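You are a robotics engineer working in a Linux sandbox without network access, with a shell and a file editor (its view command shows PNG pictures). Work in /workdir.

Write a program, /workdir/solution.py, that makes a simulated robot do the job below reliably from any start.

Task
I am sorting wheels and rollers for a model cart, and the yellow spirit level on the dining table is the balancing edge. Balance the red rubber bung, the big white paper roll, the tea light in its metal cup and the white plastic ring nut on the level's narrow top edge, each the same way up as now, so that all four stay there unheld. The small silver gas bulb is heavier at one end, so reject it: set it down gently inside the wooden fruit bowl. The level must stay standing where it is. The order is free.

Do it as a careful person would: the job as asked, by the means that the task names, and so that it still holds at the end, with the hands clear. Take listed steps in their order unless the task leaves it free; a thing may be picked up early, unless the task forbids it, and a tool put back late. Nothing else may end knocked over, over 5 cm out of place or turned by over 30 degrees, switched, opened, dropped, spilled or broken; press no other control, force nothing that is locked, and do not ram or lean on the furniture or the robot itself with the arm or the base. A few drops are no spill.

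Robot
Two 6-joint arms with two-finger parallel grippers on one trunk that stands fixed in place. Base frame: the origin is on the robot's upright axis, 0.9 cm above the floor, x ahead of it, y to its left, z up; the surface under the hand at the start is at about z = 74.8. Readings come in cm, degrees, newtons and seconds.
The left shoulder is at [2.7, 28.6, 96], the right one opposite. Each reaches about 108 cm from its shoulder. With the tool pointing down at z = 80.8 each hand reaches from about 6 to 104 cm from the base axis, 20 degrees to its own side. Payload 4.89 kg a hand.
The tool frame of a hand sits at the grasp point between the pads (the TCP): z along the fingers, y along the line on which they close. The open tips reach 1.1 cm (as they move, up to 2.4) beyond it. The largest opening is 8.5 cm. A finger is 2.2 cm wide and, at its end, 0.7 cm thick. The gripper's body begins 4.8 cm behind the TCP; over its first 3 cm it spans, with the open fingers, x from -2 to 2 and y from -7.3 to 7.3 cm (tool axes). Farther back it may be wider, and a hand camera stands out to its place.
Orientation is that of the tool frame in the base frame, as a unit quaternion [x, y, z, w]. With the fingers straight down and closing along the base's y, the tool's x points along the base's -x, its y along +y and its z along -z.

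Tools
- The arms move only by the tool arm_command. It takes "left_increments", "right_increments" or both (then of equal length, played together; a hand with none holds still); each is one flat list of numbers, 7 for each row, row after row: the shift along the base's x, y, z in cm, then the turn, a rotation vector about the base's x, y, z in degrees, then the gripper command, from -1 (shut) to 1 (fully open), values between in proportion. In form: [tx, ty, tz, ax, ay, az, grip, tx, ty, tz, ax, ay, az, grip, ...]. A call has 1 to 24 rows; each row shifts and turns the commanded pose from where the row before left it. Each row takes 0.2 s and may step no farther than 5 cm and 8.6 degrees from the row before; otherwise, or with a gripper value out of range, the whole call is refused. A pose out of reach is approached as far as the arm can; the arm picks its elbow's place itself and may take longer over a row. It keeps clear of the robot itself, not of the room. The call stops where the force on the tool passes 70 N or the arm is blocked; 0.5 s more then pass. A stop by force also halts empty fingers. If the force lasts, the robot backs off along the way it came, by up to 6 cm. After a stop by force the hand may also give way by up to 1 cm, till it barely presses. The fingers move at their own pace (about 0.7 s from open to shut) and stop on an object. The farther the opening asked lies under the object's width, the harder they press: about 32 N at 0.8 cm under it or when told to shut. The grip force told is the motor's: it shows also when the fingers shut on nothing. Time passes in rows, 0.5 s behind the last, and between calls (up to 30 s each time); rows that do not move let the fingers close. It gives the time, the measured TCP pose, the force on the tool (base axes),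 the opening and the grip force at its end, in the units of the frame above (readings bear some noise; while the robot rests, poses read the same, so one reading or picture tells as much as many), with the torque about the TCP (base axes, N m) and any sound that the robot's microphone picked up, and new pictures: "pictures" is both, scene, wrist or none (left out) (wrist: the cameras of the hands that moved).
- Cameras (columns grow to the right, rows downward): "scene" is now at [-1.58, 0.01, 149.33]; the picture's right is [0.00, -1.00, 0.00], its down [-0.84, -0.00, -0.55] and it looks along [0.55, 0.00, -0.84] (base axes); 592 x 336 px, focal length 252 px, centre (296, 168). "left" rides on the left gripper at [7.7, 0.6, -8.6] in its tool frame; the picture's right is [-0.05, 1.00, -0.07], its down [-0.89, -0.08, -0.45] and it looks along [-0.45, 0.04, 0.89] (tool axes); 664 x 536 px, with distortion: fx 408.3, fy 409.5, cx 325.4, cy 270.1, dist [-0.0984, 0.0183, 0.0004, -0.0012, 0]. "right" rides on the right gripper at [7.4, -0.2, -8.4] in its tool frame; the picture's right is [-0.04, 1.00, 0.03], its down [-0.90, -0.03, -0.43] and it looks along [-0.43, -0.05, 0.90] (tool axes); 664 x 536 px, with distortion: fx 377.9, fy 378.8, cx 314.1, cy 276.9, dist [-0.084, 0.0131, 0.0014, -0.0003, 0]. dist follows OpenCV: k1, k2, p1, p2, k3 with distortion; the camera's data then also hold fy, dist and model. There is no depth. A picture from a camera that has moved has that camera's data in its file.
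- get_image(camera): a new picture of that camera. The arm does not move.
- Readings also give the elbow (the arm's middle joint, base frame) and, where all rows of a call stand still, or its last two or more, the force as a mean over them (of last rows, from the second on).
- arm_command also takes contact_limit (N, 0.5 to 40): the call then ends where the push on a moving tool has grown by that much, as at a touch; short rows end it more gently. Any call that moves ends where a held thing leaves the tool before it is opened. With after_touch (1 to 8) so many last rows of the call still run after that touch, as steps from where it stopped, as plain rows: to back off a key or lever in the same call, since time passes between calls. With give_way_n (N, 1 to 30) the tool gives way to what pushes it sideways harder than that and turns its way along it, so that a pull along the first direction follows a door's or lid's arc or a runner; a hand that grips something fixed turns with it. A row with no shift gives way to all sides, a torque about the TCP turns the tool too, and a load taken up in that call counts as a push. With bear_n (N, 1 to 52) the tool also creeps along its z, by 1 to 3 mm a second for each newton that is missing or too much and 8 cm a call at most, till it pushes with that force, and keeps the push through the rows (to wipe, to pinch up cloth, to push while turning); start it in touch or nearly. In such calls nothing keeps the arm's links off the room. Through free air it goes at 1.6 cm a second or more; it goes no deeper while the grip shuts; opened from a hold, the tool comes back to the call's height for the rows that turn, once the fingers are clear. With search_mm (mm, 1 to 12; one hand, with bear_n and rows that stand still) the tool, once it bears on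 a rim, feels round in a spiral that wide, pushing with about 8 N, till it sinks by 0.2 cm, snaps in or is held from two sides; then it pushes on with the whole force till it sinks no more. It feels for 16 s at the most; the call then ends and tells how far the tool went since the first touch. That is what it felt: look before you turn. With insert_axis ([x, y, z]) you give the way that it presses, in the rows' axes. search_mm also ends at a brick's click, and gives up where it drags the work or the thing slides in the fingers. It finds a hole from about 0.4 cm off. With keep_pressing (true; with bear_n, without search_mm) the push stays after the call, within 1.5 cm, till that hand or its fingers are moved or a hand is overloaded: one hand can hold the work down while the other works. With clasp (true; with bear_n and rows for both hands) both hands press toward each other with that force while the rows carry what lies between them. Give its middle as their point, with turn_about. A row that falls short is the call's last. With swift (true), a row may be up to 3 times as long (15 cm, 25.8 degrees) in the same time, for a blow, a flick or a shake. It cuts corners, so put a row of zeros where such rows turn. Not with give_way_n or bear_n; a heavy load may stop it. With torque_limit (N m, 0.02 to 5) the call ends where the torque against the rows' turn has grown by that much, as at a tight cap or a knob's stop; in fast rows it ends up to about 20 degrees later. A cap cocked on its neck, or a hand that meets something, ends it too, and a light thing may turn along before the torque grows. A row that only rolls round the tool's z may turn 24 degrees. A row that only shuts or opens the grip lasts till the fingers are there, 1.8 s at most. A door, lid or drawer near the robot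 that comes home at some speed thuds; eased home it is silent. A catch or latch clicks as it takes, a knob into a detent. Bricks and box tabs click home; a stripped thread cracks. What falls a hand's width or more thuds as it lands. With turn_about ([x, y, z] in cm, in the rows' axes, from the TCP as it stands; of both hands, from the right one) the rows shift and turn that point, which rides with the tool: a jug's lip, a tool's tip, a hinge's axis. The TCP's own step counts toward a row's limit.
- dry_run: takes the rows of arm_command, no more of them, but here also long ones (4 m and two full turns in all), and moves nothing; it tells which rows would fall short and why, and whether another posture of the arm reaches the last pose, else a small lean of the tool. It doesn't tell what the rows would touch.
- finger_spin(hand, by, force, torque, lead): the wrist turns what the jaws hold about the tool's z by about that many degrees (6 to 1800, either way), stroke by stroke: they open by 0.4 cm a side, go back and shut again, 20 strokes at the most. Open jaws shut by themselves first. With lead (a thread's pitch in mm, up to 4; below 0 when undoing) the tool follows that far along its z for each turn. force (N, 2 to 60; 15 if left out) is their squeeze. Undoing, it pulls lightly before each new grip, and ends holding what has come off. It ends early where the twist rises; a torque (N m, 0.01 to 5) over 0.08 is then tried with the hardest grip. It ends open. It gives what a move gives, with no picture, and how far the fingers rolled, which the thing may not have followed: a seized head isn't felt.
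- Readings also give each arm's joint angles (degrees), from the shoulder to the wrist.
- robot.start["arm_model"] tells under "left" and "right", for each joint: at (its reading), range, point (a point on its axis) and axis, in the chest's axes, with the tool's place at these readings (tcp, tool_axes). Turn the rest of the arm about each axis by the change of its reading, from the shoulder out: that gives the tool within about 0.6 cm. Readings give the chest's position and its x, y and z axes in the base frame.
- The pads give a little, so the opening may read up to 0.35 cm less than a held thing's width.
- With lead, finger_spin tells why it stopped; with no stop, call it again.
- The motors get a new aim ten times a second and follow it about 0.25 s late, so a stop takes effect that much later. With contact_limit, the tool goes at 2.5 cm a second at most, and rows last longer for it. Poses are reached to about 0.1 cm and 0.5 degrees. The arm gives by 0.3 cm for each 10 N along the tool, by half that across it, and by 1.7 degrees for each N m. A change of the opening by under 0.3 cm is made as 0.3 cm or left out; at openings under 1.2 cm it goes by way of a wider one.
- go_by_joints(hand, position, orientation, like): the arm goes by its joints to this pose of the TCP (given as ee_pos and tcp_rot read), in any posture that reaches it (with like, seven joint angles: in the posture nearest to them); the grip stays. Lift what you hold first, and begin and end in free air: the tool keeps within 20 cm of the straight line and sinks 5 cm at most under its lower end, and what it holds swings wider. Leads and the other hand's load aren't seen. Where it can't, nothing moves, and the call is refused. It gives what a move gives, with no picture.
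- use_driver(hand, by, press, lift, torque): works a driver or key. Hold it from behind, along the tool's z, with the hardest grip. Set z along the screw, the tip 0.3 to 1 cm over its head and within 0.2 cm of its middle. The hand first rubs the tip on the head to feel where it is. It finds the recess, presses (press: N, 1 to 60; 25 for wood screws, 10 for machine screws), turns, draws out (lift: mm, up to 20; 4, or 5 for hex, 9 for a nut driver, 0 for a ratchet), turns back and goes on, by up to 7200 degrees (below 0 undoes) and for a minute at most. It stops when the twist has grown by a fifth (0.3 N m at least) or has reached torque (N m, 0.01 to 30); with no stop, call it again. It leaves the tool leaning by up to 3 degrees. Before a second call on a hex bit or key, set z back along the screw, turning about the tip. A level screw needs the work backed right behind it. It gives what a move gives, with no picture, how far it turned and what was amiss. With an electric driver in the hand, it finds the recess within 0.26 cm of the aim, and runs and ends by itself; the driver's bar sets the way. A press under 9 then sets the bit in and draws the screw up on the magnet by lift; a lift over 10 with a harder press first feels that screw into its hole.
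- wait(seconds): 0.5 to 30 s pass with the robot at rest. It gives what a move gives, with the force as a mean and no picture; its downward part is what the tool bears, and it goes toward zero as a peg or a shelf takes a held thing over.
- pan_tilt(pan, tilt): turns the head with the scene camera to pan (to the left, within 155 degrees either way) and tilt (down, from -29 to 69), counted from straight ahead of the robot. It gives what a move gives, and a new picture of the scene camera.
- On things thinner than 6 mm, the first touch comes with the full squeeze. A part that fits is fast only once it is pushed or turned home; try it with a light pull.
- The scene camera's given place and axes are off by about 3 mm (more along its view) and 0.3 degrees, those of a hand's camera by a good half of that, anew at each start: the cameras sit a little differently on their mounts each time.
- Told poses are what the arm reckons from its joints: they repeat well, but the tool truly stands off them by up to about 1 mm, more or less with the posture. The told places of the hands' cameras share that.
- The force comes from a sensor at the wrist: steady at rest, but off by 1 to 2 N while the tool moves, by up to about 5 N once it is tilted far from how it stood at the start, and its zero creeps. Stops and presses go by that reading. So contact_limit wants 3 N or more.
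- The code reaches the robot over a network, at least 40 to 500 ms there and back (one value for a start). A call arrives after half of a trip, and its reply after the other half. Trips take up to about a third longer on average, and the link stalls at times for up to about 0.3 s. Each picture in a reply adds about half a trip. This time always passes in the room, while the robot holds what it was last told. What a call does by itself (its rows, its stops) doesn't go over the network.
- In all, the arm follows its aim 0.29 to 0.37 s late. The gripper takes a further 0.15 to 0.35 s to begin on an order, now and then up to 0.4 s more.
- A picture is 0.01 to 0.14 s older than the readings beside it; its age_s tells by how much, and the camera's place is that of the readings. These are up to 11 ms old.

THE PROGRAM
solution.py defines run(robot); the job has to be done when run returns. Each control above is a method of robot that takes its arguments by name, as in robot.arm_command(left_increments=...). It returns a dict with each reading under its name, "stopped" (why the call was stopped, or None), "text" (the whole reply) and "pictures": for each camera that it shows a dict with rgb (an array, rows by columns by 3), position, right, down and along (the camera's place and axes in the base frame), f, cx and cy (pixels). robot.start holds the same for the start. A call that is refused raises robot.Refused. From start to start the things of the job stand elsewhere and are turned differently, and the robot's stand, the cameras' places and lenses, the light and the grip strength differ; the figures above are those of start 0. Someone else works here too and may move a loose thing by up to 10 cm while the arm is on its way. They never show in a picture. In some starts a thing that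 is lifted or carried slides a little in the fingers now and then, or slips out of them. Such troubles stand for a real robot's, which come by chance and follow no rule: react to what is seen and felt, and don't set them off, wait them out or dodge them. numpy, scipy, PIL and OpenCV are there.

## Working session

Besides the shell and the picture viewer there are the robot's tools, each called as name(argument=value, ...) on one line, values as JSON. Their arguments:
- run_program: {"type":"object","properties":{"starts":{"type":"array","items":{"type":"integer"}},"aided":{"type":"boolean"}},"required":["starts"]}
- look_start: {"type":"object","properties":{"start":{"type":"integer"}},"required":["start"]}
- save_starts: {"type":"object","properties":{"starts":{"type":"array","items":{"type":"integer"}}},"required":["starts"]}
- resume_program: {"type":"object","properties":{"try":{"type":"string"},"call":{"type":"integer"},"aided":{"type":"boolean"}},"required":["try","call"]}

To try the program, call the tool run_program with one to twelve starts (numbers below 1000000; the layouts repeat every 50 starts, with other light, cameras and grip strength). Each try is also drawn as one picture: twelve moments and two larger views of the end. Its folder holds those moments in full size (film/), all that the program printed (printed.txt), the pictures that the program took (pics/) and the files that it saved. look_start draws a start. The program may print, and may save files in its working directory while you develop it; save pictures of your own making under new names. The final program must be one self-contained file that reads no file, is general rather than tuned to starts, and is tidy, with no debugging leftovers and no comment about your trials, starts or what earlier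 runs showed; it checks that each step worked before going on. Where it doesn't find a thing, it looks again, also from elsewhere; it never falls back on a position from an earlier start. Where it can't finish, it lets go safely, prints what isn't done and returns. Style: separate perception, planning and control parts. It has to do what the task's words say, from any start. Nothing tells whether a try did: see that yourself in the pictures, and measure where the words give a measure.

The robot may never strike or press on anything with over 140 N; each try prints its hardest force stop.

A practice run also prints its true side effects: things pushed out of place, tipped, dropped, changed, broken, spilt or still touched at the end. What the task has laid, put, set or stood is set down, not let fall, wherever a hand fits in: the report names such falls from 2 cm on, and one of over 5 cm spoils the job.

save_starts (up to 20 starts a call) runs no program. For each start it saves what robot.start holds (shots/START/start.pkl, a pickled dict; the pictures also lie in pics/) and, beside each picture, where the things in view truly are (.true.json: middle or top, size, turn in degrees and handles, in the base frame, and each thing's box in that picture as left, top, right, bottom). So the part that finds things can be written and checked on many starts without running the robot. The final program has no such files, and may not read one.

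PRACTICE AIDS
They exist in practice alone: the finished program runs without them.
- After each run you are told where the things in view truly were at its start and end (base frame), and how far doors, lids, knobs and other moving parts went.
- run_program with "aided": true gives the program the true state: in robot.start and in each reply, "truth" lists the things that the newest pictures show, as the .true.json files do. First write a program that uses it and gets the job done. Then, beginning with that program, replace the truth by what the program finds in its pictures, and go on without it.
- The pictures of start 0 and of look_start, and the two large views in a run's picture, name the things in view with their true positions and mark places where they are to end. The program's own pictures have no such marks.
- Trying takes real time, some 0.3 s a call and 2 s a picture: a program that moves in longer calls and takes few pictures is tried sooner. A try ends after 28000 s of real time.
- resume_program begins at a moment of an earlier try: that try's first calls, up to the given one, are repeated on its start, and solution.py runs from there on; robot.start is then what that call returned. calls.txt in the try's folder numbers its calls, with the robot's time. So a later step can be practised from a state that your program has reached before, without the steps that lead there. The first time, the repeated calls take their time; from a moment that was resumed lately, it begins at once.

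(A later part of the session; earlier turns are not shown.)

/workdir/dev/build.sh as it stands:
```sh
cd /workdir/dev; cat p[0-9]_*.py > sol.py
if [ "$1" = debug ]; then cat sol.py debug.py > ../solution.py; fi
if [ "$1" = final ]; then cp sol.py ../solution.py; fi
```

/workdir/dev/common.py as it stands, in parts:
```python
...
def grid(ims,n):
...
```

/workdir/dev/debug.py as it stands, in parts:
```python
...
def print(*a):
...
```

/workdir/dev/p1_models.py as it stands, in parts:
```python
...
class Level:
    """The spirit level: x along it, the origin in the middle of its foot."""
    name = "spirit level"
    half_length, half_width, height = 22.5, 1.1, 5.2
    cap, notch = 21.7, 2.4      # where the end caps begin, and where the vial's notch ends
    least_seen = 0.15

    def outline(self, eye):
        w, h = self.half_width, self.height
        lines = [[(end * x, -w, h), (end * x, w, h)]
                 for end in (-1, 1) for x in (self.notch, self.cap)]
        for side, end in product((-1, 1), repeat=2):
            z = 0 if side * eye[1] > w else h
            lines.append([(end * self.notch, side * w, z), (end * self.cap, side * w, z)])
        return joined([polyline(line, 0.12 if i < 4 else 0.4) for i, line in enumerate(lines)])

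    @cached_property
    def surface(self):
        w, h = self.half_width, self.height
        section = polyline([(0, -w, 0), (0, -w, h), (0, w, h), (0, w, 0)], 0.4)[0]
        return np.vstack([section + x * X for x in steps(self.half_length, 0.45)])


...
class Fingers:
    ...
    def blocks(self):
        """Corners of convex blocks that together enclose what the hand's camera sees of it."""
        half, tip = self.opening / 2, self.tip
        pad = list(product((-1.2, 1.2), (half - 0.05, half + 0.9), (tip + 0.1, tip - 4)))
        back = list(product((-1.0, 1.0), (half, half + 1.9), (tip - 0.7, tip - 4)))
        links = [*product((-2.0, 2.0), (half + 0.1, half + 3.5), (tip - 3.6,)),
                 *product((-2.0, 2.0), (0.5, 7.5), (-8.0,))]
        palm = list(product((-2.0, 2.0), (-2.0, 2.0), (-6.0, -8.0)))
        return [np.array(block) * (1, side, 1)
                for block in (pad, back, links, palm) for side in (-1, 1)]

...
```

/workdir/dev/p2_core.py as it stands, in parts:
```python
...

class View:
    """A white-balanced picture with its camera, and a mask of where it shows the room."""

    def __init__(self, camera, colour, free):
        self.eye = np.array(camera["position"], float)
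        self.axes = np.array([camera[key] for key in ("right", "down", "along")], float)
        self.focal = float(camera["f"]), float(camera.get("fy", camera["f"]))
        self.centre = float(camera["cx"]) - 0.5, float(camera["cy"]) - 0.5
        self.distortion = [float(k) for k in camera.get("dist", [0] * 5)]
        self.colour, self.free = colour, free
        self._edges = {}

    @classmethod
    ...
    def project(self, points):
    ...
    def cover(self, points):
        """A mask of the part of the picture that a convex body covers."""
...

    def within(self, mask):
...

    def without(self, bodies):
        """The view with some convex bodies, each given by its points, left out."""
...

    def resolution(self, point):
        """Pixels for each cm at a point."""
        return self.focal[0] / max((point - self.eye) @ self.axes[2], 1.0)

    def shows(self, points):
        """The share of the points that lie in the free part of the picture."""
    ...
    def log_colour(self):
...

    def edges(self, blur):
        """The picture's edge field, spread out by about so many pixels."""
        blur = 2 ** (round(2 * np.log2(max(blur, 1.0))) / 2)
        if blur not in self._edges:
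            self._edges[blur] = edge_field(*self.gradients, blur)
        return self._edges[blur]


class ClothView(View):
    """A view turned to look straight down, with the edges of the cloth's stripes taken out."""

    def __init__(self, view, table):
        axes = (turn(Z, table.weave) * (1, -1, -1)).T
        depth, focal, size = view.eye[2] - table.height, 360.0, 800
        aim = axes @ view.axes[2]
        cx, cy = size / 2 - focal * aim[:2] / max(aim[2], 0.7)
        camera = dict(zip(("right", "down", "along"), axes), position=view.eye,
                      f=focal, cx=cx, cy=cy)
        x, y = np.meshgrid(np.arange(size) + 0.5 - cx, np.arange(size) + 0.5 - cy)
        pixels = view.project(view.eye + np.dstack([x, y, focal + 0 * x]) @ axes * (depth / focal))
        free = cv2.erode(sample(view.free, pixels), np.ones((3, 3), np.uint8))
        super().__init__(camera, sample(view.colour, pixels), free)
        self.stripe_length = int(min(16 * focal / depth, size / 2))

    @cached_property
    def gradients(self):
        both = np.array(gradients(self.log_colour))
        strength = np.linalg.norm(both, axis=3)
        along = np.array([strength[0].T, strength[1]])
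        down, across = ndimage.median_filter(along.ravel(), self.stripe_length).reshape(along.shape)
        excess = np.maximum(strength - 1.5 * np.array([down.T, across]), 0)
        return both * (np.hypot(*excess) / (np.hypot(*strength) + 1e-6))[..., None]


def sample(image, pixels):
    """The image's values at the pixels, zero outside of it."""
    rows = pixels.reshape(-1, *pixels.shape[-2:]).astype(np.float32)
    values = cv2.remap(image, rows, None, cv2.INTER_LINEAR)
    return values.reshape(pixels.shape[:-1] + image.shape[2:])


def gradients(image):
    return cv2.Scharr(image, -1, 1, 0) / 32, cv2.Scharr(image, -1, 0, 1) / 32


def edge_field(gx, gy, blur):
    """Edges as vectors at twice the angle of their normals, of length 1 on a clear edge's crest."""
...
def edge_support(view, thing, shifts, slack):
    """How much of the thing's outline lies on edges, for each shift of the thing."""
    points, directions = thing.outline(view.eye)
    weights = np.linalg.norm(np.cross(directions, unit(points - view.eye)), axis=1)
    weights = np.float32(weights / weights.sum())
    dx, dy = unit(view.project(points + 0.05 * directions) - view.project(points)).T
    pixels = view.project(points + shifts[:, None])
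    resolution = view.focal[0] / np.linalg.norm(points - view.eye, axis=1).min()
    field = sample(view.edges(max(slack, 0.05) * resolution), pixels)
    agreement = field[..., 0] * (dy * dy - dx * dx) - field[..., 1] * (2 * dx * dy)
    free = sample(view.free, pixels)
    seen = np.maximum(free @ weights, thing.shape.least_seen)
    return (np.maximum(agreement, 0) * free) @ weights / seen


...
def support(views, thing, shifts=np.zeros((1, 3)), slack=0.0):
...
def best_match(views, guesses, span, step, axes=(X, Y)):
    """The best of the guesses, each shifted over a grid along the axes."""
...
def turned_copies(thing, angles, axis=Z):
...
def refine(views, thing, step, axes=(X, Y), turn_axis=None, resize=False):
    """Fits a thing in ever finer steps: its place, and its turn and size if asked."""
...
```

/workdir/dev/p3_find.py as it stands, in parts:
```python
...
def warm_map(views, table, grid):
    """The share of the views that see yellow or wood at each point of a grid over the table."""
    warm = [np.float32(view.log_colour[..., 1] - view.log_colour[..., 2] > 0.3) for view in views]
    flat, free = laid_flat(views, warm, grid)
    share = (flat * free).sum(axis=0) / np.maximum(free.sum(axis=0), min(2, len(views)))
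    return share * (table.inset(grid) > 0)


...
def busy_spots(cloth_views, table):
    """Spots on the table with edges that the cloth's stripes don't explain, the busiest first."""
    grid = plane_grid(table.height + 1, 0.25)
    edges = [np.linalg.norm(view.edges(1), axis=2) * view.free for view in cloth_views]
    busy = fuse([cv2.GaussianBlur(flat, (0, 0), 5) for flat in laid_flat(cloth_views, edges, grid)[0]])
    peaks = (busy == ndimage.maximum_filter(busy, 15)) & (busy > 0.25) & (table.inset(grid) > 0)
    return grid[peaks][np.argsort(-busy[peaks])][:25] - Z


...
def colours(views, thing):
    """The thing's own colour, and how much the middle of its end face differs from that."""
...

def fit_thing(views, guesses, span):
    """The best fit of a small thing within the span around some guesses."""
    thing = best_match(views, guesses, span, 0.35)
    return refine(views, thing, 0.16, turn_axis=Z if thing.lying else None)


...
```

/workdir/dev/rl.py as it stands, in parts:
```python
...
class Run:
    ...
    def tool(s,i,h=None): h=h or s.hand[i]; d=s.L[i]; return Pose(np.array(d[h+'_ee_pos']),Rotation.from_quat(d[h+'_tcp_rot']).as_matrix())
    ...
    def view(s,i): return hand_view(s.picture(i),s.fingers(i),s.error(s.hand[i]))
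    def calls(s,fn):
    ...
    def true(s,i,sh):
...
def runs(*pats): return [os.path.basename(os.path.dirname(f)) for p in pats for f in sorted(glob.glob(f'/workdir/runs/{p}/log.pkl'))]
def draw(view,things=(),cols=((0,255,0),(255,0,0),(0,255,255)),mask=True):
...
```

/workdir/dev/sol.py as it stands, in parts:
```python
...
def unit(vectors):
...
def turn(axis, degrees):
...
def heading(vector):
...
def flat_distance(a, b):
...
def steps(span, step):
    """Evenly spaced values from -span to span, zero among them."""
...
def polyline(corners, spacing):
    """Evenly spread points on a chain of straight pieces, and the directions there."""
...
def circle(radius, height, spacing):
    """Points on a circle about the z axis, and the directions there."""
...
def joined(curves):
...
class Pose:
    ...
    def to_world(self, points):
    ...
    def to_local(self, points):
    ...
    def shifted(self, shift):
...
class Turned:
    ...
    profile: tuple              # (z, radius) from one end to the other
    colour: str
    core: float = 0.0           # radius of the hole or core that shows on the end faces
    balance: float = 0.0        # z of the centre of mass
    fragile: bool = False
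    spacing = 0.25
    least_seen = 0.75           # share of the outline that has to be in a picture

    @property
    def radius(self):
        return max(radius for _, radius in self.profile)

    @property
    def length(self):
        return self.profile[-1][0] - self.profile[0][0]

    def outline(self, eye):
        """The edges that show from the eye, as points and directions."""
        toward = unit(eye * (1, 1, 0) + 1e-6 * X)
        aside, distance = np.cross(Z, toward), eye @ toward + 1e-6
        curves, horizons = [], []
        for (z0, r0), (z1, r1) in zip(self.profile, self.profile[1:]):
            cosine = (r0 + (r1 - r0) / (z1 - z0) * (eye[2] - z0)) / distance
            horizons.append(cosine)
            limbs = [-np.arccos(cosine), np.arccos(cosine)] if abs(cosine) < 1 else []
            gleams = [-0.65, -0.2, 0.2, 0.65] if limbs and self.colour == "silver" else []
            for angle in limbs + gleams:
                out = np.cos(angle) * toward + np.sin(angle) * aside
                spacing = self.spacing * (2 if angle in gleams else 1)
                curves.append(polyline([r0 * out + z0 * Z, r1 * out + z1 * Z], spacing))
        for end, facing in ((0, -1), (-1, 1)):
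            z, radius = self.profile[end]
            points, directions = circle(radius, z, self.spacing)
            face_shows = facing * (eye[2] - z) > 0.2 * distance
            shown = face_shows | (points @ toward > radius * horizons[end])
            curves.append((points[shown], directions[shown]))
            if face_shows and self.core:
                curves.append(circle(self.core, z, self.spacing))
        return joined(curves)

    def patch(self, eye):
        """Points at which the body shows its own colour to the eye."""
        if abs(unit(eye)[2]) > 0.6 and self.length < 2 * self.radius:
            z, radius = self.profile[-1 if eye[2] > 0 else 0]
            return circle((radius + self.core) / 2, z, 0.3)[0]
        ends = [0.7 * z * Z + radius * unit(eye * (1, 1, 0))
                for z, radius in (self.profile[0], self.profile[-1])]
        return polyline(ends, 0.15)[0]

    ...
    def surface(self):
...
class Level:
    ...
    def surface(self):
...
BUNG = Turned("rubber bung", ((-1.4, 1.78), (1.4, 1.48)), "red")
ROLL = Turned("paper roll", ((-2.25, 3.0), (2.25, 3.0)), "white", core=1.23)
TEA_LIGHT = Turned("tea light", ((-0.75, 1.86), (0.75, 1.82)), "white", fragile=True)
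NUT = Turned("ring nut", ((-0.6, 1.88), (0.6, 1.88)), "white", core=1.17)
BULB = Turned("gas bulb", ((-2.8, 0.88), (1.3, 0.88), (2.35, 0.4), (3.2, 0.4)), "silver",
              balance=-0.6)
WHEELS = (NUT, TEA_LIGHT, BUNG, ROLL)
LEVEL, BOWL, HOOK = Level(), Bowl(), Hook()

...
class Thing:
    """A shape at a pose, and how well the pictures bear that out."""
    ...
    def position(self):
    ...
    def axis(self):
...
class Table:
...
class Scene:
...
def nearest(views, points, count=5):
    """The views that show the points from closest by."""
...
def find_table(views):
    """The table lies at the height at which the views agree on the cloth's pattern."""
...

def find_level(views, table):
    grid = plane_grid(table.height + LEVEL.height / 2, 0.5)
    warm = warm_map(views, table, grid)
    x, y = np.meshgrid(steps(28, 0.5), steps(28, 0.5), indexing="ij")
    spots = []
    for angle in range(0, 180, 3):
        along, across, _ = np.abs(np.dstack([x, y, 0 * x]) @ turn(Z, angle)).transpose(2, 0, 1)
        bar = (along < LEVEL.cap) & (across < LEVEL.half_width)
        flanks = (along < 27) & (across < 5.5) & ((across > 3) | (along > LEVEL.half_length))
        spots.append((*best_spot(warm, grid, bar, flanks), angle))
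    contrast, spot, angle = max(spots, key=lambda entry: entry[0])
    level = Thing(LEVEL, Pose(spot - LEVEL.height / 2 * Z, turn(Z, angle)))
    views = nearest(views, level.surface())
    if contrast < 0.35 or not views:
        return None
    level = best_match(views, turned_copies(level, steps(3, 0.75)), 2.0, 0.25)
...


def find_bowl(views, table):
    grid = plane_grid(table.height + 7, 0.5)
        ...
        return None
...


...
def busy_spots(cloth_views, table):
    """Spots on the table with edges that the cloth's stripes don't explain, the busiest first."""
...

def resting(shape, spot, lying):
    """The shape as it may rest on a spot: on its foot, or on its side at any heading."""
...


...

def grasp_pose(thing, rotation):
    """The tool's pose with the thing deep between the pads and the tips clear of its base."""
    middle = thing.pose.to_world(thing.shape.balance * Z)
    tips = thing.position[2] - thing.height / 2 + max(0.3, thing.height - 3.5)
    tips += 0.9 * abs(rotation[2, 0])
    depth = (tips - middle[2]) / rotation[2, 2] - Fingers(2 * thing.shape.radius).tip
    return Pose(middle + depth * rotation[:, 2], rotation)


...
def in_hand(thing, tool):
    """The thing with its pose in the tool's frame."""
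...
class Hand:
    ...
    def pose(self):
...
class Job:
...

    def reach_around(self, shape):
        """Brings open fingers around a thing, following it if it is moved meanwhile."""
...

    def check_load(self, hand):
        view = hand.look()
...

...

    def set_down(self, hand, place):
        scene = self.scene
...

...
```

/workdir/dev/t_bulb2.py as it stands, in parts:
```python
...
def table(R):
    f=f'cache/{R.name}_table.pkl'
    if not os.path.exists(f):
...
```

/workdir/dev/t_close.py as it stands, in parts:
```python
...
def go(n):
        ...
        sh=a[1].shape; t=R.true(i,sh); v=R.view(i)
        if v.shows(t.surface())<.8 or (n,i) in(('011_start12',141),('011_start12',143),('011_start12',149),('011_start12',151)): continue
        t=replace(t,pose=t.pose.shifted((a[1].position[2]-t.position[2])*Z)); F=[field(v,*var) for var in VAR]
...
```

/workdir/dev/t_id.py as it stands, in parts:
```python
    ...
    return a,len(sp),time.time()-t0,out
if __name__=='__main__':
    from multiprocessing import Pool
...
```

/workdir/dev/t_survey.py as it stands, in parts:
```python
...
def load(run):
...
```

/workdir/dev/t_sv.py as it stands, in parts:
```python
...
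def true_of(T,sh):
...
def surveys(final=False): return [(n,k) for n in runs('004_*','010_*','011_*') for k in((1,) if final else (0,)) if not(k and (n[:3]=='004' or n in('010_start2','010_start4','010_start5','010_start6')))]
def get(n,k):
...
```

```bash
cd /workdir/dev && python - <<'E'
s=open('p2_core.py').read()
old=s[s.index("    def edges(self, blur):"):s.index("class ClothView")]
new='''    def edges(self, blur):
        """The picture's edge field, spread out by about so many pixels."""
        blur = 2 ** (round(2 * np.log2(max(blur, 1.0))) / 2)
        if blur not in self._edges:
            self._edges[blur] = edge_field(*self.gradients, blur) * self.emphasis
        return self._edges[blur]


'''
s=s.replace(old,new).replace("        self._edges = {}\n","        self.emphasis, self._edges = 1.0, {}\n")
old=s[s.index("        self.stripe_length ="):s.index("def sample")]
new='''        self.oddness = unlike_stripes(self.gradients, int(min(16 * focal / depth, size / 2)))
        self.emphasis = 0.35 + 0.65 * self.oddness[..., None]


def unlike_stripes(slopes, length):
    """From 0 to 1: how far edges stand out from those that run on along a row or a column."""
    across, down = np.linalg.norm(slopes, axis=3)
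    lines = np.array([across.T, down])
    stripes = ndimage.median_filter(lines.ravel(), length).reshape(lines.shape)
    across, down = np.maximum(lines - 1.5 * stripes, 0) ** 2
    excess = cv2.GaussianBlur(across.T + down, (0, 0), 1.4)
    return excess / (excess + 0.01 ** 2)


'''
s=s.replace(old,new).replace("with the edges of the cloth's stripes taken out","in which the cloth's stripes count for less")
open('p2_core.py','w').write(s)
s=open('p3_find.py').read()
s=s.replace("    edges = [np.linalg.norm(view.edges(1), axis=2) * view.free for view in cloth_views]\n","    edges = [view.oddness * view.free for view in cloth_views]\n").replace("(busy > 0.25)","(busy > 0.3)")
s=s.replace('''def fit_thing(views, guesses, span):''','''def likeness(views, thing):
    """The support for a small thing's outline, less what speaks against it being that thing."""
    *colour, contrast = colours(views, thing)
    shape = thing.shape
    if shape.colour == "silver":
        runs_on = support(views, thing, np.outer((-1, 1), thing.axis) * shape.length).max()
        return thing.score - 0.5 * max(runs_on - 0.15, 0) - 0.2 * max(np.ptp(colour) - 0.12, 0)
    right_colour = (colour[0] - colour[1] > 0.42) == (shape.colour == "red")
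    right_face = thing.lying or (contrast > 0.13) == (shape.core > 0)
    return thing.score if right_colour and right_face else 0.0


def fit_thing(views, guesses, span):''')
s=s.replace('''    return refine(views, thing, 0.16, turn_axis=Z if thing.lying else None)
''','''    thing = refine(views, thing, 0.16, turn_axis=Z if thing.lying else None)
    return replace(thing, score=likeness(views, thing))
''')
open('p3_find.py','w').write(s)
E
sh build.sh; python t_id.py | grep -v -E "^  G"
```

```text
n [20, 25, 25, 22, 25, 25, 17, 25, 19, 25, 25, 25, 21, 25, 20, 25, 25, 23, 25, 25, 25, 20, 24, 25, 25, 25, 25, 22, 25, 25] t 7.01332577864329
ring nut rank 7 d 1.3
  score [0.61 0.76 0.84 0.87 0.89] err [0.05 0.06 0.15 0.32 0.43] 
    false - 9 0.47 G-1.0 RG0.21 GB0.08 m0.34 | 0.46 G-0.8 RG0.10 GB-0.02 m0.35
    false bulb 5 0.47 G-0.9 RG0.25 GB-0.08 m0.45 | 0.44 G-0.4 RG0.04 GB0.03 m0.30
tea light rank 8 d 2.1
  score [0.72 0.75 0.79 0.83 0.88] err [0.03 0.07 0.13 0.27 0.31] 
    false - 10 0.50 G-1.4 RG0.35 GB0.08 m0.06 | 0.46 G-1.3 RG0.37 GB0.11 m0.07
    false roll 11 0.47 G0.2 RG-0.03 GB0.03 m0.04 | 0.46 G0.0 RG-0.01 GB0.02 m0.02
    false  nut 2 0.71 G-0.9 RG0.04 GB0.00 m0.10 | 0.71 G-0.9 RG0.04 GB-0.01 m0.11
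    false bulb 1 0.45 G-0.4 RG0.04 GB0.08 m0.07
rubber bung rank 6 d 1.7
  score [0.62 0.67 0.73 0.81 0.83] err [0.02 0.04 0.09 0.19 0.31] 
paper roll rank 6 d 2.8
  score [0.75 0.79 0.83 0.87 0.9 ] err [0.04 0.04 0.1  0.28 0.3 ] 
gas bulb rank 3 d 1.4
  score [0.59 0.61 0.65 0.72 0.75] err [0.01 0.06 0.15 0.6  0.97] 
    false - 55 0.59 G-0.5 RG-0.13 GB-0.16 m0.01 | 0.59 G-1.1 RG0.03 GB-0.02 m0.03
    false ight 2 0.43 G-0.4 RG0.03 GB0.08 m0.05 | 0.43 G-0.4 RG0.03 GB0.07 m0.06
    false tick 3 0.56 G-0.5 RG0.02 GB-0.01 m0.22 | 0.54 G-0.5 RG0.02 GB0.03 m0.24
    false roll 3 0.47 G-0.3 RG0.04 GB0.04 m0.02 | 0.46 G-0.3 RG0.03 GB0.04 m0.08
    false  nut 1 0.42 G-0.1 RG0.01 GB-0.01 m0.07
    false comb 6 0.49 G-1.0 RG0.32 GB-0.03 m0.12 | 0.48 G-1.0 RG0.32 GB0.00 m0.09
0.03 004_start9 2 0.62 G-0.1 RG-0.04 GB-0.06 bulb | 0.59 G-0.5 RG-0.13 GB-0.16 - |
0.05 011_start9 1 0.62 G-0.2 RG-0.02 GB-0.07 bulb | 0.57 G-1.1 RG0.03 GB-0.01 - |
0.09 004_start2 3 0.63 G-0.1 RG-0.06 GB-0.07 bulb | 0.54 G-0.5 RG0.02 GB0.03 tick |
0.09 010_start2 3 0.63 G-0.1 RG-0.06 GB-0.05 bulb | 0.54 G-0.5 RG0.05 GB0.05 tick |
0.10 004_start18 1 0.66 G0.1 RG-0.07 GB-0.05 bulb | 0.56 G-0.5 RG0.02 GB-0.01 tick |
0.10 004_start19 1 0.66 G-0.4 RG0.01 GB-0.01 bulb | 0.56 G-0.7 RG0.08 GB0.07 - |
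```

```bash
cd /workdir/dev && python - <<'E'
s=open('p1_models.py').read()
s=s.replace("circle((radius + self.core) / 2, z, 0.3)[0]","circle(0.8 * radius, z, 0.3)[0]")
s=s.replace("        if abs(unit(eye)[2]) > 0.6 and self.length < 2 * self.radius:\n","        if abs(unit(eye)[2]) > 0.4 and self.length < 2 * self.radius:\n")
s=s.replace('''    @property
    def lying(self):
        return abs(self.axis[2]) < 0.7
''','''    @property
    def stance(self):
        """1 upright, 0 on its side, -1 upside down."""
        return round(self.axis[2])

    @property
    def lying(self):
        return self.stance == 0
''')
s=s.replace('''    def outline(self, eye):
        points, directions = self.shape.outline(''','''    @property
    def foot(self):
        return self.position - self.height / 2 * Z

    def outline(self, eye):
        points, directions = self.shape.outline(''')
s=s.replace("LEVEL, BOWL, HOOK = Level","SMALL_THINGS = (BULB, *WHEELS)\nLEVEL, BOWL, HOOK = Level")
open('p1_models.py','w').write(s)
s=open('p3_find.py').read()
s=s[:s.index("def resting")]+'''def resting(shape, foot, stance):
    """The shape resting on a point in some stance; on its side, at every heading."""
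    thing = Thing(shape, Pose(foot, turn(Y, 90 - 90 * stance)))
    thing = replace(thing, pose=thing.pose.shifted(thing.height / 2 * Z))
    return turned_copies(thing, range(0, 360, 15) if thing.lying else [0])


def colours(views, thing):
    """The thing's own colour, and how much the middle of its end face differs from that."""
    found = []
    for view in views:
        patch = thing.pose.to_world(thing.shape.patch(thing.pose.to_local(view.eye)))
        middle = 0.35 * patch + 0.65 * patch.mean(axis=0)
        outer, inner = (sample(view.log_colour, view.project(points)) for points in (patch, middle))
        found.append([*np.median(outer, axis=0), np.median(np.abs(inner - outer).mean(axis=1))])
    return np.median(found, axis=0)


def likeness(views, thing):
    """The support for a small thing's outline, less what speaks against it being that thing."""
    *colour, contrast = colours(views, thing)
    shape, tint = thing.shape, np.ptp(colour)
    if shape.colour == "silver":
        runs_on = support(views, thing, np.outer((-1, 1), thing.axis) * shape.length).max()
        doubts = np.maximum([runs_on - 0.15, tint - 0.12, contrast - 0.08], 0)
        return thing.score - doubts @ (0.5, 0.2, 0.5)
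    right_colour = colour[0] - colour[1] > 0.42 if shape.colour == "red" else tint < 0.42
    right_face = thing.lying or (contrast > 0.17) == (shape.core > 0)
    return thing.score if right_colour and right_face else 0.0


def fit_thing(views, shape, foot, stances, span):
    """The best fit of a small thing that rests within the span around a point."""
    fits = []
    for stance in stances:
        thing = best_match(views, resting(shape, foot, stance), span, 0.35)
        thing = refine(views, thing, 0.16, turn_axis=Z if thing.lying else None)
        fits.append(replace(thing, score=likeness(views, thing)))
    return max(fits, key=lambda fit: fit.score)


def find_small_things(views, scene, stances):
    """The small things that the views show on the table, on the level or in the bowl."""
    table, level, bowl = scene.table, scene.things[LEVEL], scene.things[BOWL]
    cloth = [ClothView(view.without([level.surface(), bowl.surface()]), table) for view in views]
    inside = [view.within(view.cover(bowl.outline(view.eye)[0])) for view in views]
    on_table = [(cloth, spot) for spot in busy_spots(cloth, table)]
    on_level = [(views, level.pose.to_world(x * X + LEVEL.height * Z)) for x in steps(20, 4)]
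    in_bowl = [(inside, bowl.position + (x, y, BOWL.floor)) for x, y in product(steps(5, 5), repeat=2)]
    ranked = []
    for shape in SMALL_THINGS:
        for seat_views, spot in on_table + (in_bowl if shape is BULB else on_level):
            witnesses = nearest(seat_views, spot, 4)
            if witnesses:
                thing = fit_thing(witnesses, shape, spot, stances[shape], 2.5)
                ranked.append((thing.score + 0.03 * len(witnesses), thing))
    found = {}
    for _, thing in sorted(ranked, key=lambda entry: -entry[0]):
        taken = any(flat_distance(thing.position, other.position) < other.shape.radius + 0.5
                    for other in found.values())
        if thing.score > LEAST_LIKENESS and not taken:
            found.setdefault(thing.shape, thing)
    return found


def track(view, table, thing, stances):
    """A small thing found again near where it rested, or None."""
    seen = fit_thing([ClothView(view, table)], thing.shape, thing.foot, stances, 1.4)
    return seen if seen.score > LEAST_LIKENESS else None


def track_load(view, tool, load):
    """A held thing, which may have slid down between the pads, or None if it is gone."""
    held = replace(load, pose=tool @ load.pose)
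    reach = grip_depth(held) / 2
    seen = best_match([view], [replace(held, pose=held.pose.shifted(-reach * Z))], reach, 0.1, [Z])
    seen = best_match([view], [seen], 0.4, 0.05, [unit(np.cross(tool.rotation[:, 1], Z))])
    return in_hand(seen, tool) if seen.score > LEAST_LIKENESS else None


def track_level(view, level):
    """The level's sideways place, made exact from close by, or None if it isn't there."""
    across = [level.pose.rotation[:, 1]]
    seen = refine([view], best_match([view], [level], 1.0, 0.1, across), 0.12, across, turn_axis=Z)
    return seen if seen.score > LEAST_LIKENESS else None


def track_bowl(view, bowl):
    """The bowl found again where it stood, or None."""
    seen = best_match([view], [bowl], 0.8, 0.1)
    return seen if seen.score > LEAST_LIKENESS else None


'''
open('p3_find.py','w').write(s)
s=open('p2_core.py').read()
s=s.replace('''
class View:''','''
LEAST_LIKENESS = 0.5


class View:''',1)
open('p2_core.py','w').write(s)
s=open('p5_plan.py').read()
s=s.replace('''def grasp_pose(thing, rotation):''','''def grip_depth(thing):
    """How far the fingertips reach down along a thing."""
    return min(thing.height - 0.3, 3.5)


def grasp_pose(thing, rotation):''').replace('''    tips = thing.position[2] - thing.height / 2 + max(0.3, thing.height - 3.5)
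    tips += 0.9 * abs(rotation[2, 0])
''','''    tips = thing.foot[2] + thing.height - grip_depth(thing) + 0.9 * abs(rotation[2, 0])
''')
open('p5_plan.py','w').write(s)
E
sh build.sh; cat > t_tr.py <<'E'
from rl import *
import sol
cv2.setNumThreads(1); sol.LEAST_LIKENESS=-9
def table(R):
    f=f'cache/{R.name}_table.pkl'
    if not os.path.exists(f):
        t=find_table([R.view(i) for i in list(R.files)[:8]]); pickle.dump((t.height,t.weave,t.corners),open(f,'wb'))
    return Table(*pickle.load(open(f,'rb')))
def go(n):
    R=Run(n); tb=table(R); O=[]; dz=(tb.height-R.true(30,LEVEL).position[2])*Z; rng=np.random.default_rng(1); load=None; lv=R.calls('find_level')[0][2]; bw=R.calls('find_bowl')[0][2]
    for i in R.files:
        st=R.L[i]['stack']; tool=R.tool(i)
        if 'survey' in st or (n=='011_start12' and i>138): continue
        sh=min(SMALL_THINGS,key=lambda s:flat_distance(R.true(i,s).position,tool.position)); t=R.true(i,sh); v=R.view(i)
        kind='load' if 'check_load' in st else 'reach' if 'reach_around' in st else 'closed' if 'take' in st else 'after' if 'set_down' in st else None
        if kind in('reach','closed','after') and flat_distance(t.position,tool.position)<(3 if kind!='after' else 9):
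            g=replace(t,pose=t.pose.shifted(dz+(.3,-.2,0))); f=track(v,tb,g,[t.stance]); c=colours([v],f)
            O.append((kind,sh.name,n,i,f.score,flat_distance(f.position,t.position),c[0]-c[1],np.ptp(c[:3]),c[3]))
            if kind=='closed': load=in_hand(f,tool); l0=load.position-in_hand(t,tool).position
            if kind=='reach':
                for k in range(2):
                    g2=replace(g,pose=g.pose.shifted(turn(Z,rng.uniform(0,360))@X*(sh.radius+6.5)))
                    if v.shows(g2.position)>.5 and all(flat_distance(g2.position,R.true(i,s).position)>6 for s in SMALL_THINGS): O.append(('absent',sh.name,n,i,track(v,tb,g2,[t.stance]).score,0,0,0,0))
        if kind=='load' and load is not None:
            f=track_load(v,tool,load); t=R.true(i,load.shape); held=np.linalg.norm(t.position-tool.position)<5
            O.append(('load' if held else 'gone',load.shape.name,n,i,f.score,np.linalg.norm(f.position-l0-in_hand(t,tool).position),0,0,0))
            if 'set_down' in st:
                m=v.without([tool.to_world(f.surface())]+[R.true(i,s).surface() for s in SMALL_THINGS if s is not load.shape])
                if load.shape is BULB:
                    b=track_bowl(m,bw); O.append(('bowl','',n,i,b.score,flat_distance(b.position,R.true(i,BOWL).position),0,0,0))
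                    for a in range(0,360,90): O.append(('nobowl','',n,i,track_bowl(m,replace(bw,pose=bw.pose.shifted(3*turn(Z,a)@X))).score,0,0,0,0))
                else:
                    b=track_level(m,lv); O.append(('level','',n,i,b.score,abs(abs(b.pose.to_local(tool.position+2*tool.rotation[:,1])[1])-abs(R.true(i,LEVEL).pose.to_local(tool.position+2*tool.rotation[:,1])[1])),0,0,0))
                    for a in(-2.5,2.5): O.append(('nolevel','',n,i,track_level(m,replace(lv,pose=lv.pose.shifted(a*lv.pose.rotation[:,1]))).score,0,0,0,0))
        if kind is None and load is not None and R.L[i-1]['stopped']: O.append(('gone',load.shape.name,n,i,track_load(v,tool,load).score,0,0,0,0))
    return O
if __name__=='__main__':
    from multiprocessing import Pool
    O=sum(Pool(2).map(go,runs('010_*','011_*')),[]); pickle.dump(O,open('/tmp/tr.pkl','wb'))
    for k in sorted({o[:2] for o in O}):
        E=[o for o in O if o[:2]==k]; A=np.array([o[4:] for o in E]); p=lambda c,q:' '.join('%.2f'%x for x in np.percentile(A[:,c],q)); neg=k[0] in('absent','gone','nobowl','nolevel')
        print(*k,len(A),'score',p(0,[0,10,50,90,100]),'' if neg else 'err '+p(1,[50,100]),'RG %s tint %s con %s'%(p(2,[0,100]),p(3,[100]),p(4,[0,100])) if A[:,3].any() else '',*E[int(np.argmax(A[:,0]) if neg else np.argmin(A[:,0]))][2:4])
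E
time python t_tr.py
```

```text
absent gas bulb 61 score -0.06 0.02 0.11 0.22 0.34   011_start13 28
absent paper roll 57 score 0.00 0.00 0.00 0.14 0.18   011_start26 107
absent ring nut 57 score 0.00 0.00 0.00 0.03 0.33   011_start10 49
absent rubber bung 53 score 0.00 0.00 0.00 0.00 0.14   011_start12 99
absent tea light 52 score 0.00 0.00 0.11 0.22 0.53   011_start17 67
after gas bulb 18 score 0.55 0.71 0.77 0.81 0.85 err 0.09 0.35 RG -0.16 0.21 tint 0.35 con 0.01 0.07 011_start31 145
after paper roll 13 score 0.67 0.68 0.81 0.85 0.87 err 0.09 0.15 RG -0.02 0.01 tint 0.05 con 0.55 0.61 011_start13 177
after ring nut 11 score 0.72 0.76 0.81 0.86 0.89 err 0.11 0.15 RG -0.03 0.01 tint 0.05 con 0.71 1.29 010_start3 65
after rubber bung 14 score 0.76 0.78 0.83 0.86 0.90 err 0.07 0.21 RG 0.49 0.77 tint 1.07 con 0.02 0.04 011_start26 104
after tea light 14 score 0.60 0.68 0.79 0.83 0.87 err 0.14 0.24 RG -0.01 0.02 tint 0.07 con 0.03 0.07 011_start13 99
bowl  18 score 0.63 0.73 0.84 0.91 0.92 err 0.10 0.29  011_start12 40
closed gas bulb 19 score 0.32 0.42 0.53 0.60 0.66 err 0.13 0.41 RG -0.12 0.24 tint 0.44 con 0.01 0.44 011_start8 37
closed paper roll 17 score 0.00 0.43 0.65 0.77 0.80 err 0.15 0.31 RG -0.04 0.04 tint 0.09 con 0.42 0.74 011_start13 169
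closed ring nut 14 score 0.52 0.68 0.77 0.91 0.92 err 0.09 0.25 RG -0.06 0.02 tint 0.12 con 0.40 1.43 011_start13 44
closed rubber bung 14 score 0.00 0.00 0.56 0.66 0.73 err 0.14 0.50 RG 0.24 0.76 tint 0.97 con 0.03 0.11 010_start3 95
closed tea light 14 score 0.00 0.52 0.67 0.80 0.83 err 0.17 0.41 RG -0.03 0.05 tint 0.14 con 0.06 0.27 011_start31 76
gone gas bulb 2 score 0.15 0.18 0.29 0.40 0.43   011_start27 39
gone paper roll 3 score 0.16 0.16 0.18 0.23 0.24   010_start0 116
gone ring nut 3 score 0.13 0.13 0.14 0.23 0.26   011_start31 50
level  56 score 0.35 0.61 0.83 0.93 0.97 err 0.05 1.49  011_start12 131
load gas bulb 35 score 0.42 0.54 0.62 0.69 0.71 err 0.16 0.38  011_start8 39
load paper roll 33 score 0.60 0.69 0.76 0.82 0.85 err 0.08 0.27  011_start10 133
load ring nut 25 score 0.63 0.69 0.76 0.82 0.90 err 0.10 0.16  011_start13 46
load rubber bung 28 score 0.45 0.56 0.65 0.77 0.80 err 0.12 0.30  011_start13 115
load tea light 29 score 0.53 0.60 0.71 0.80 0.83 err 0.08 0.16  011_start13 95
nobowl  72 score 0.22 0.25 0.31 0.36 0.49   011_start11 41
nolevel  112 score 0.19 0.30 0.49 0.68 0.78   011_start7 128
reach gas bulb 42 score 0.57 0.61 0.67 0.75 0.80 err 0.15 0.92 RG -0.12 0.21 tint 0.34 con 0.01 0.12 011_start15 30
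reach paper roll 34 score 0.64 0.70 0.83 0.89 0.95 err 0.10 0.21 RG -0.04 0.01 tint 0.05 con 0.51 0.60 011_start15 105
reach ring nut 37 score 0.69 0.76 0.84 0.90 0.92 err 0.08 0.20 RG -0.05 0.03 tint 0.10 con 0.64 1.64 011_start31 149
reach rubber bung 29 score 0.73 0.76 0.86 0.90 0.93 err 0.11 0.24 RG 0.46 0.80 tint 1.03 con 0.01 0.06 011_start17 101
reach tea light 29 score 0.64 0.73 0.79 0.85 0.87 err 0.13 0.30 RG -0.03 0.02 tint 0.08 con 0.01 0.07 010_start3 69
real	1m31.080s
user	2m36.709s
sys	0m6.930s
```

```bash
cd /workdir/dev && python - <<'E'
s=open('p2_core.py').read()
s=s.replace('''    def resolution(self, point):''','''    def warmth(self):
        """The view with nothing in it but how yellow or wooden things are, from 0 to 1."""
        tint = self.log_colour[..., 1:2] - self.log_colour[..., 2:]
        return View(self.camera, np.clip(tint / 0.6, 0.25, 1), self.free)

    def resolution(self, point):''').replace("        self.colour, self.free = colour, free\n","        self.camera, self.colour, self.free = camera, colour, free\n")
s=s.replace('''    return cv2.Scharr(image, -1, 1, 0) / 32, cv2.Scharr(image, -1, 0, 1) / 32
''','''    return [cv2.Scharr(image, -1, dx, 1 - dx).reshape(image.shape) / 32 for dx in (1, 0)]
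''').replace("things are, from 0 to 1.","things are.")
open('p2_core.py','w').write(s)
s=open('p3_find.py').read()
s=s.replace('''    across = [level.pose.rotation[:, 1]]
    seen = refine([view], best_match([view], [level], 1.0, 0.1, across), 0.12, across, turn_axis=Z)
''','''    across, warmth = [level.pose.rotation[:, 1]], view.warmth()
    seen = best_match([warmth], turned_copies(level, steps(3, 1)), 2.5, 0.15, across)
    seen = refine([view, warmth], seen, 0.1, across, turn_axis=Z)
''')
s=s.replace("np.float32(view.log_colour[..., 1] - view.log_colour[..., 2] > 0.3)","np.float32(view.warmth().colour[..., 0] > 0.5)")
open('p3_find.py','w').write(s)
E
sh build.sh; sed -i "s/for a in(-2.5,2.5)/for a in(-4.5,4.5)/; s/        if kind in('reach','closed','after') and/        if kind in(os.environ.get('K') or 'reach closed after').split() and/" t_tr.py; K=closed python t_tr.py | grep level; python - <<'E'
import pickle
O=pickle.load(open('/tmp/tr.pkl','rb'))
print([(o[2],o[3],round(o[4],2),round(float(o[5]),2)) for o in sorted((o for o in O if o[0]=='level'),key=lambda o:o[4])[:6]])
print([(o[2],o[3],round(o[4],2),round(float(o[5]),2)) for o in sorted((o for o in O if o[0]=='level'),key=lambda o:-o[5])[:4]])
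E
```

```text
level  56 score 0.40 0.51 0.78 0.95 0.97 err 0.05 0.22  011_start12 131
nolevel  112 score 0.16 0.26 0.42 0.56 0.86   011_start8 133
[('011_start12', 131, 0.4, 0.07), ('011_start12', 133, 0.4, 0.08), ('011_start13', 115, 0.41, 0.02), ('010_start3', 61, 0.45, 0.01), ('011_start15', 115, 0.5, 0.02), ('010_start3', 117, 0.51, 0.02)]
[('011_start8', 133, 0.85, 0.22), ('011_start26', 51, 0.96, 0.15), ('011_start15', 134, 0.93, 0.15), ('011_start27', 81, 0.65, 0.14)]
```

```bash
cd /workdir/dev && cat > z.py <<'E'
from t_tr import *
ims=[]
for n,i,sh in [('011_start13',115,BUNG),('010_start3',61,NUT),('011_start15',115,BUNG),('010_start3',117,ROLL)]:
    R=Run(n); v=R.view(i); m=v.without([R.true(i,s).surface() for s in SMALL_THINGS]); b=track_level(m,R.calls('find_level')[0][2])
    print(support([m],b),support([m.warmth()],b),m.shows(b.outline(m.eye)[0]))
    ims.append(np.vstack([draw(m,[b]),cv2.cvtColor((m.warmth().colour*255).astype(np.uint8),cv2.COLOR_GRAY2BGR)]))
cv2.imwrite('/tmp/a.png',cv2.resize(grid(ims,4),None,fx=.55,fy=.55,interpolation=cv2.INTER_AREA))
E
python z.py
```

```text
[0.43244493] [0.40026343] 0.2633611559867859
[0.5408621] [0.3646456] 0.5080640316009521
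[0.73322326] [0.2636946] 0.2786458432674408
[0.5879497] [0.4415757] 0.20075757801532745
```

View /tmp/a.png

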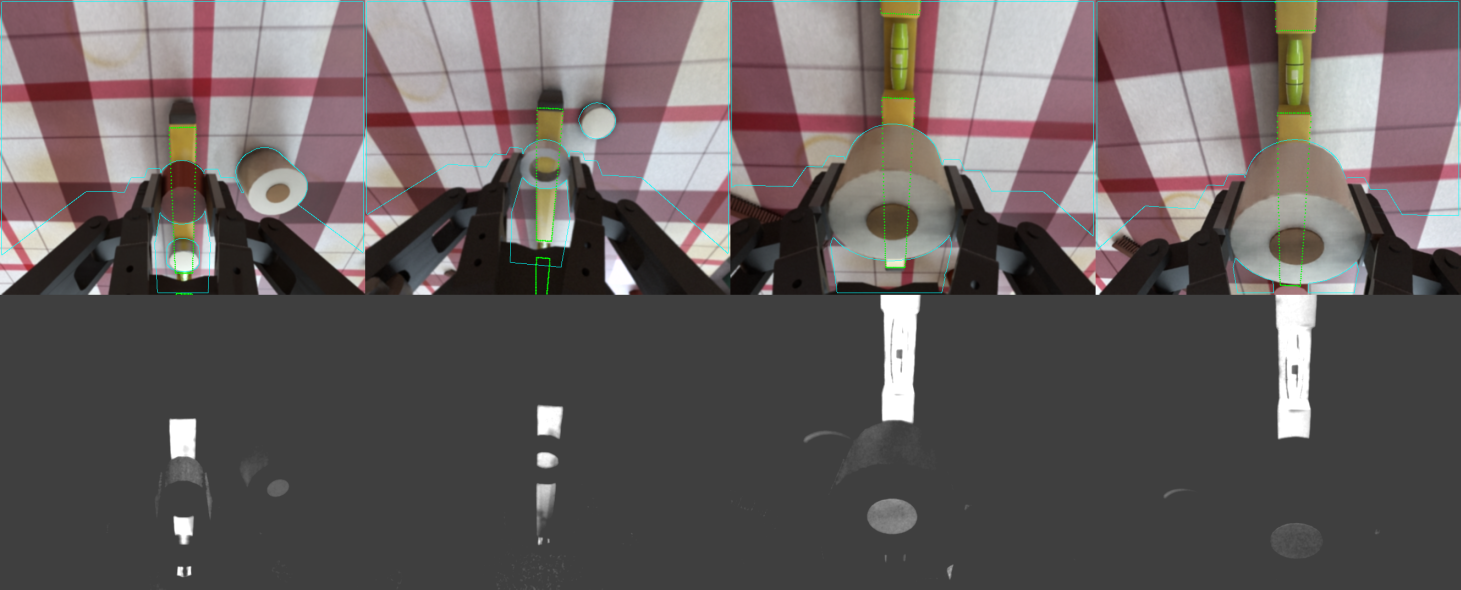

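```bash
cd /workdir/dev && python - <<'E'
s=open('p1_models.py').read()
s=s.replace("palm = list(product((-2.0, 2.0), (-2.0, 2.0), (-6.0, -8.0)))","palm = list(product((-2.0, 2.0), (-4.0, 4.0), (-4.8, -8.0)))")
s=s.replace("        return joined([polyline(line, 0.12 if i < 4 else 0.4) for i, line in enumerate(lines)])\n","        return joined([polyline(line, 0.3) for line in lines])\n").replace("least_seen = 0.15","least_seen = 0.1")
open('p1_models.py','w').write(s)
s=open('p2_core.py').read()
s=s.replace('''    weights = np.linalg.norm(np.cross(directions, unit(points - view.eye)), axis=1)
''','''    distances = np.linalg.norm(points - view.eye, axis=1)
    weights = np.linalg.norm(np.cross(directions, points - view.eye), axis=1) / distances ** 2
''').replace('''    resolution = view.focal[0] / np.linalg.norm(points - view.eye, axis=1).min()
    field = sample(view.edges(max(slack, 0.05) * resolution), pixels)
''','''    field = sample(view.edges(max(slack, 0.05) * view.focal[0] / distances.min()), pixels)
''')
open('p2_core.py','w').write(s)
E
sh build.sh; K=closed python t_tr.py | grep -E "level|bowl|load|gone"; python t_sv.py
```

```text
bowl  18 score 0.69 0.74 0.85 0.91 0.92 err 0.09 0.29  011_start12 40
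gone gas bulb 2 score 0.16 0.19 0.30 0.41 0.44   011_start27 39
gone paper roll 3 score 0.15 0.16 0.20 0.21 0.21   010_start0 116
gone ring nut 3 score 0.13 0.13 0.14 0.23 0.26   011_start31 50
level  56 score 0.65 0.71 0.90 0.96 0.97 err 0.05 0.17  011_start12 131
load gas bulb 35 score 0.42 0.54 0.63 0.69 0.71 err 0.16 0.38  011_start8 39
load paper roll 33 score 0.57 0.65 0.74 0.77 0.81 err 0.10 0.27  011_start10 133
load ring nut 25 score 0.63 0.69 0.76 0.82 0.90 err 0.10 0.16  011_start13 46
load rubber bung 28 score 0.52 0.58 0.66 0.77 0.81 err 0.11 0.20  011_start13 115
load tea light 29 score 0.54 0.61 0.71 0.80 0.83 err 0.07 0.16  011_start13 95
nobowl  72 score 0.21 0.25 0.32 0.37 0.50   011_start11 41
nolevel  112 score 0.21 0.34 0.46 0.53 0.61   011_start12 135
dz [-0.25 -0.19 -0.05  0.2   0.3 ]
along [-0.29 -0.14 -0.02  0.06  0.1 ]
across [-0.44 -0.11  0.05  0.16  0.23]
ang [-0.63 -0.44 -0.03  0.4   0.63]
scale [0.99 0.99 1.   1.   1.  ]
score [0.59 0.63 0.85 0.9  0.9 ]
bowl_e [0.04 0.05 0.12 0.22 0.32]
scale [0.99 1.   1.   1.   1.01]
score [0.87 0.88 0.9  0.92 0.92]
hook_a [-1. -1.  0.  1.  1.]
score [0.69 0.71 0.73 0.76 0.77]
second [0.4  0.41 0.43 0.51 0.53]
cx [-0.04 -0.04 -0.02  0.    0.01]
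cy [-0.01 -0.01  0.    0.    0.01]
cz [-0.02 -0.02 -0.01  0.    0.01]
ptp [0.03 0.05 0.05 0.08 0.09]
```

```bash
cd /workdir/dev && cat > t_fs.py <<'E'
from t_sv import *
def go(a):
    V,H,T,R=get(*a); tb=find_table(V); lv=find_level(V,tb); bw=find_bowl(V,tb); t0=time.time()
    F=find_small_things(V+H,Scene(tb,{LEVEL:lv,BOWL:bw}),{BULB:[0],NUT:[1],TEA_LIGHT:[1],ROLL:[1],BUNG:[1,-1]})
    return [(F[s].score,np.linalg.norm(F[s].position-true_of(T,s).position),F[s].stance) if s in F else (0,99,9) for s in SMALL_THINGS],time.time()-t0
if __name__=='__main__':
    from multiprocessing import Pool
    for k in(0,1):
        S=surveys(k); O=Pool(2).map(go,S); A=np.array([o[0] for o in O]); print('final' if k else 'first',len(S),'t %.1f'%np.mean([o[1] for o in O]))
        for j,s in enumerate(SMALL_THINGS):
            ok=A[:,j,1]<1.3; print(' ',s.name,np.percentile(A[ok,j,0],[0,10,50]).round(2),'err %.2f'%A[ok,j,1].max(),'inverted',(A[:,j,2]==-1).sum(),[(S[i][0],*A[i,j,:2].round(2).tolist()) for i in np.flatnonzero(~ok)])
E
time python t_fs.py
```

```text
first 30 t 10.0
  gas bulb [0.58 0.61 0.65] err 0.96 inverted 0 []
  ring nut [0.61 0.76 0.83] err 0.47 inverted 0 []
  tea light [0.72 0.75 0.79] err 0.34 inverted 0 []
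  rubber bung [0.62 0.67 0.73] err 0.32 inverted 0 []
  paper roll [0.75 0.79 0.83] err 0.40 inverted 0 []
final 14 t 10.7
  gas bulb [0.65 0.69 0.73] err 0.35 inverted 0 []
  ring nut [0.77 0.79 0.82] err 0.44 inverted 0 [('011_start12', 0.0, 99.0)]
  tea light [0.75 0.76 0.81] err 0.41 inverted 0 []
  rubber bung [0.68 0.69 0.73] err 0.36 inverted 0 []
  paper roll [0.8  0.81 0.83] err 0.37 inverted 0 [('011_start12', 0.0, 99.0)]
real	4m45.493s
user	8m29.727s
sys	0m10.742s
```

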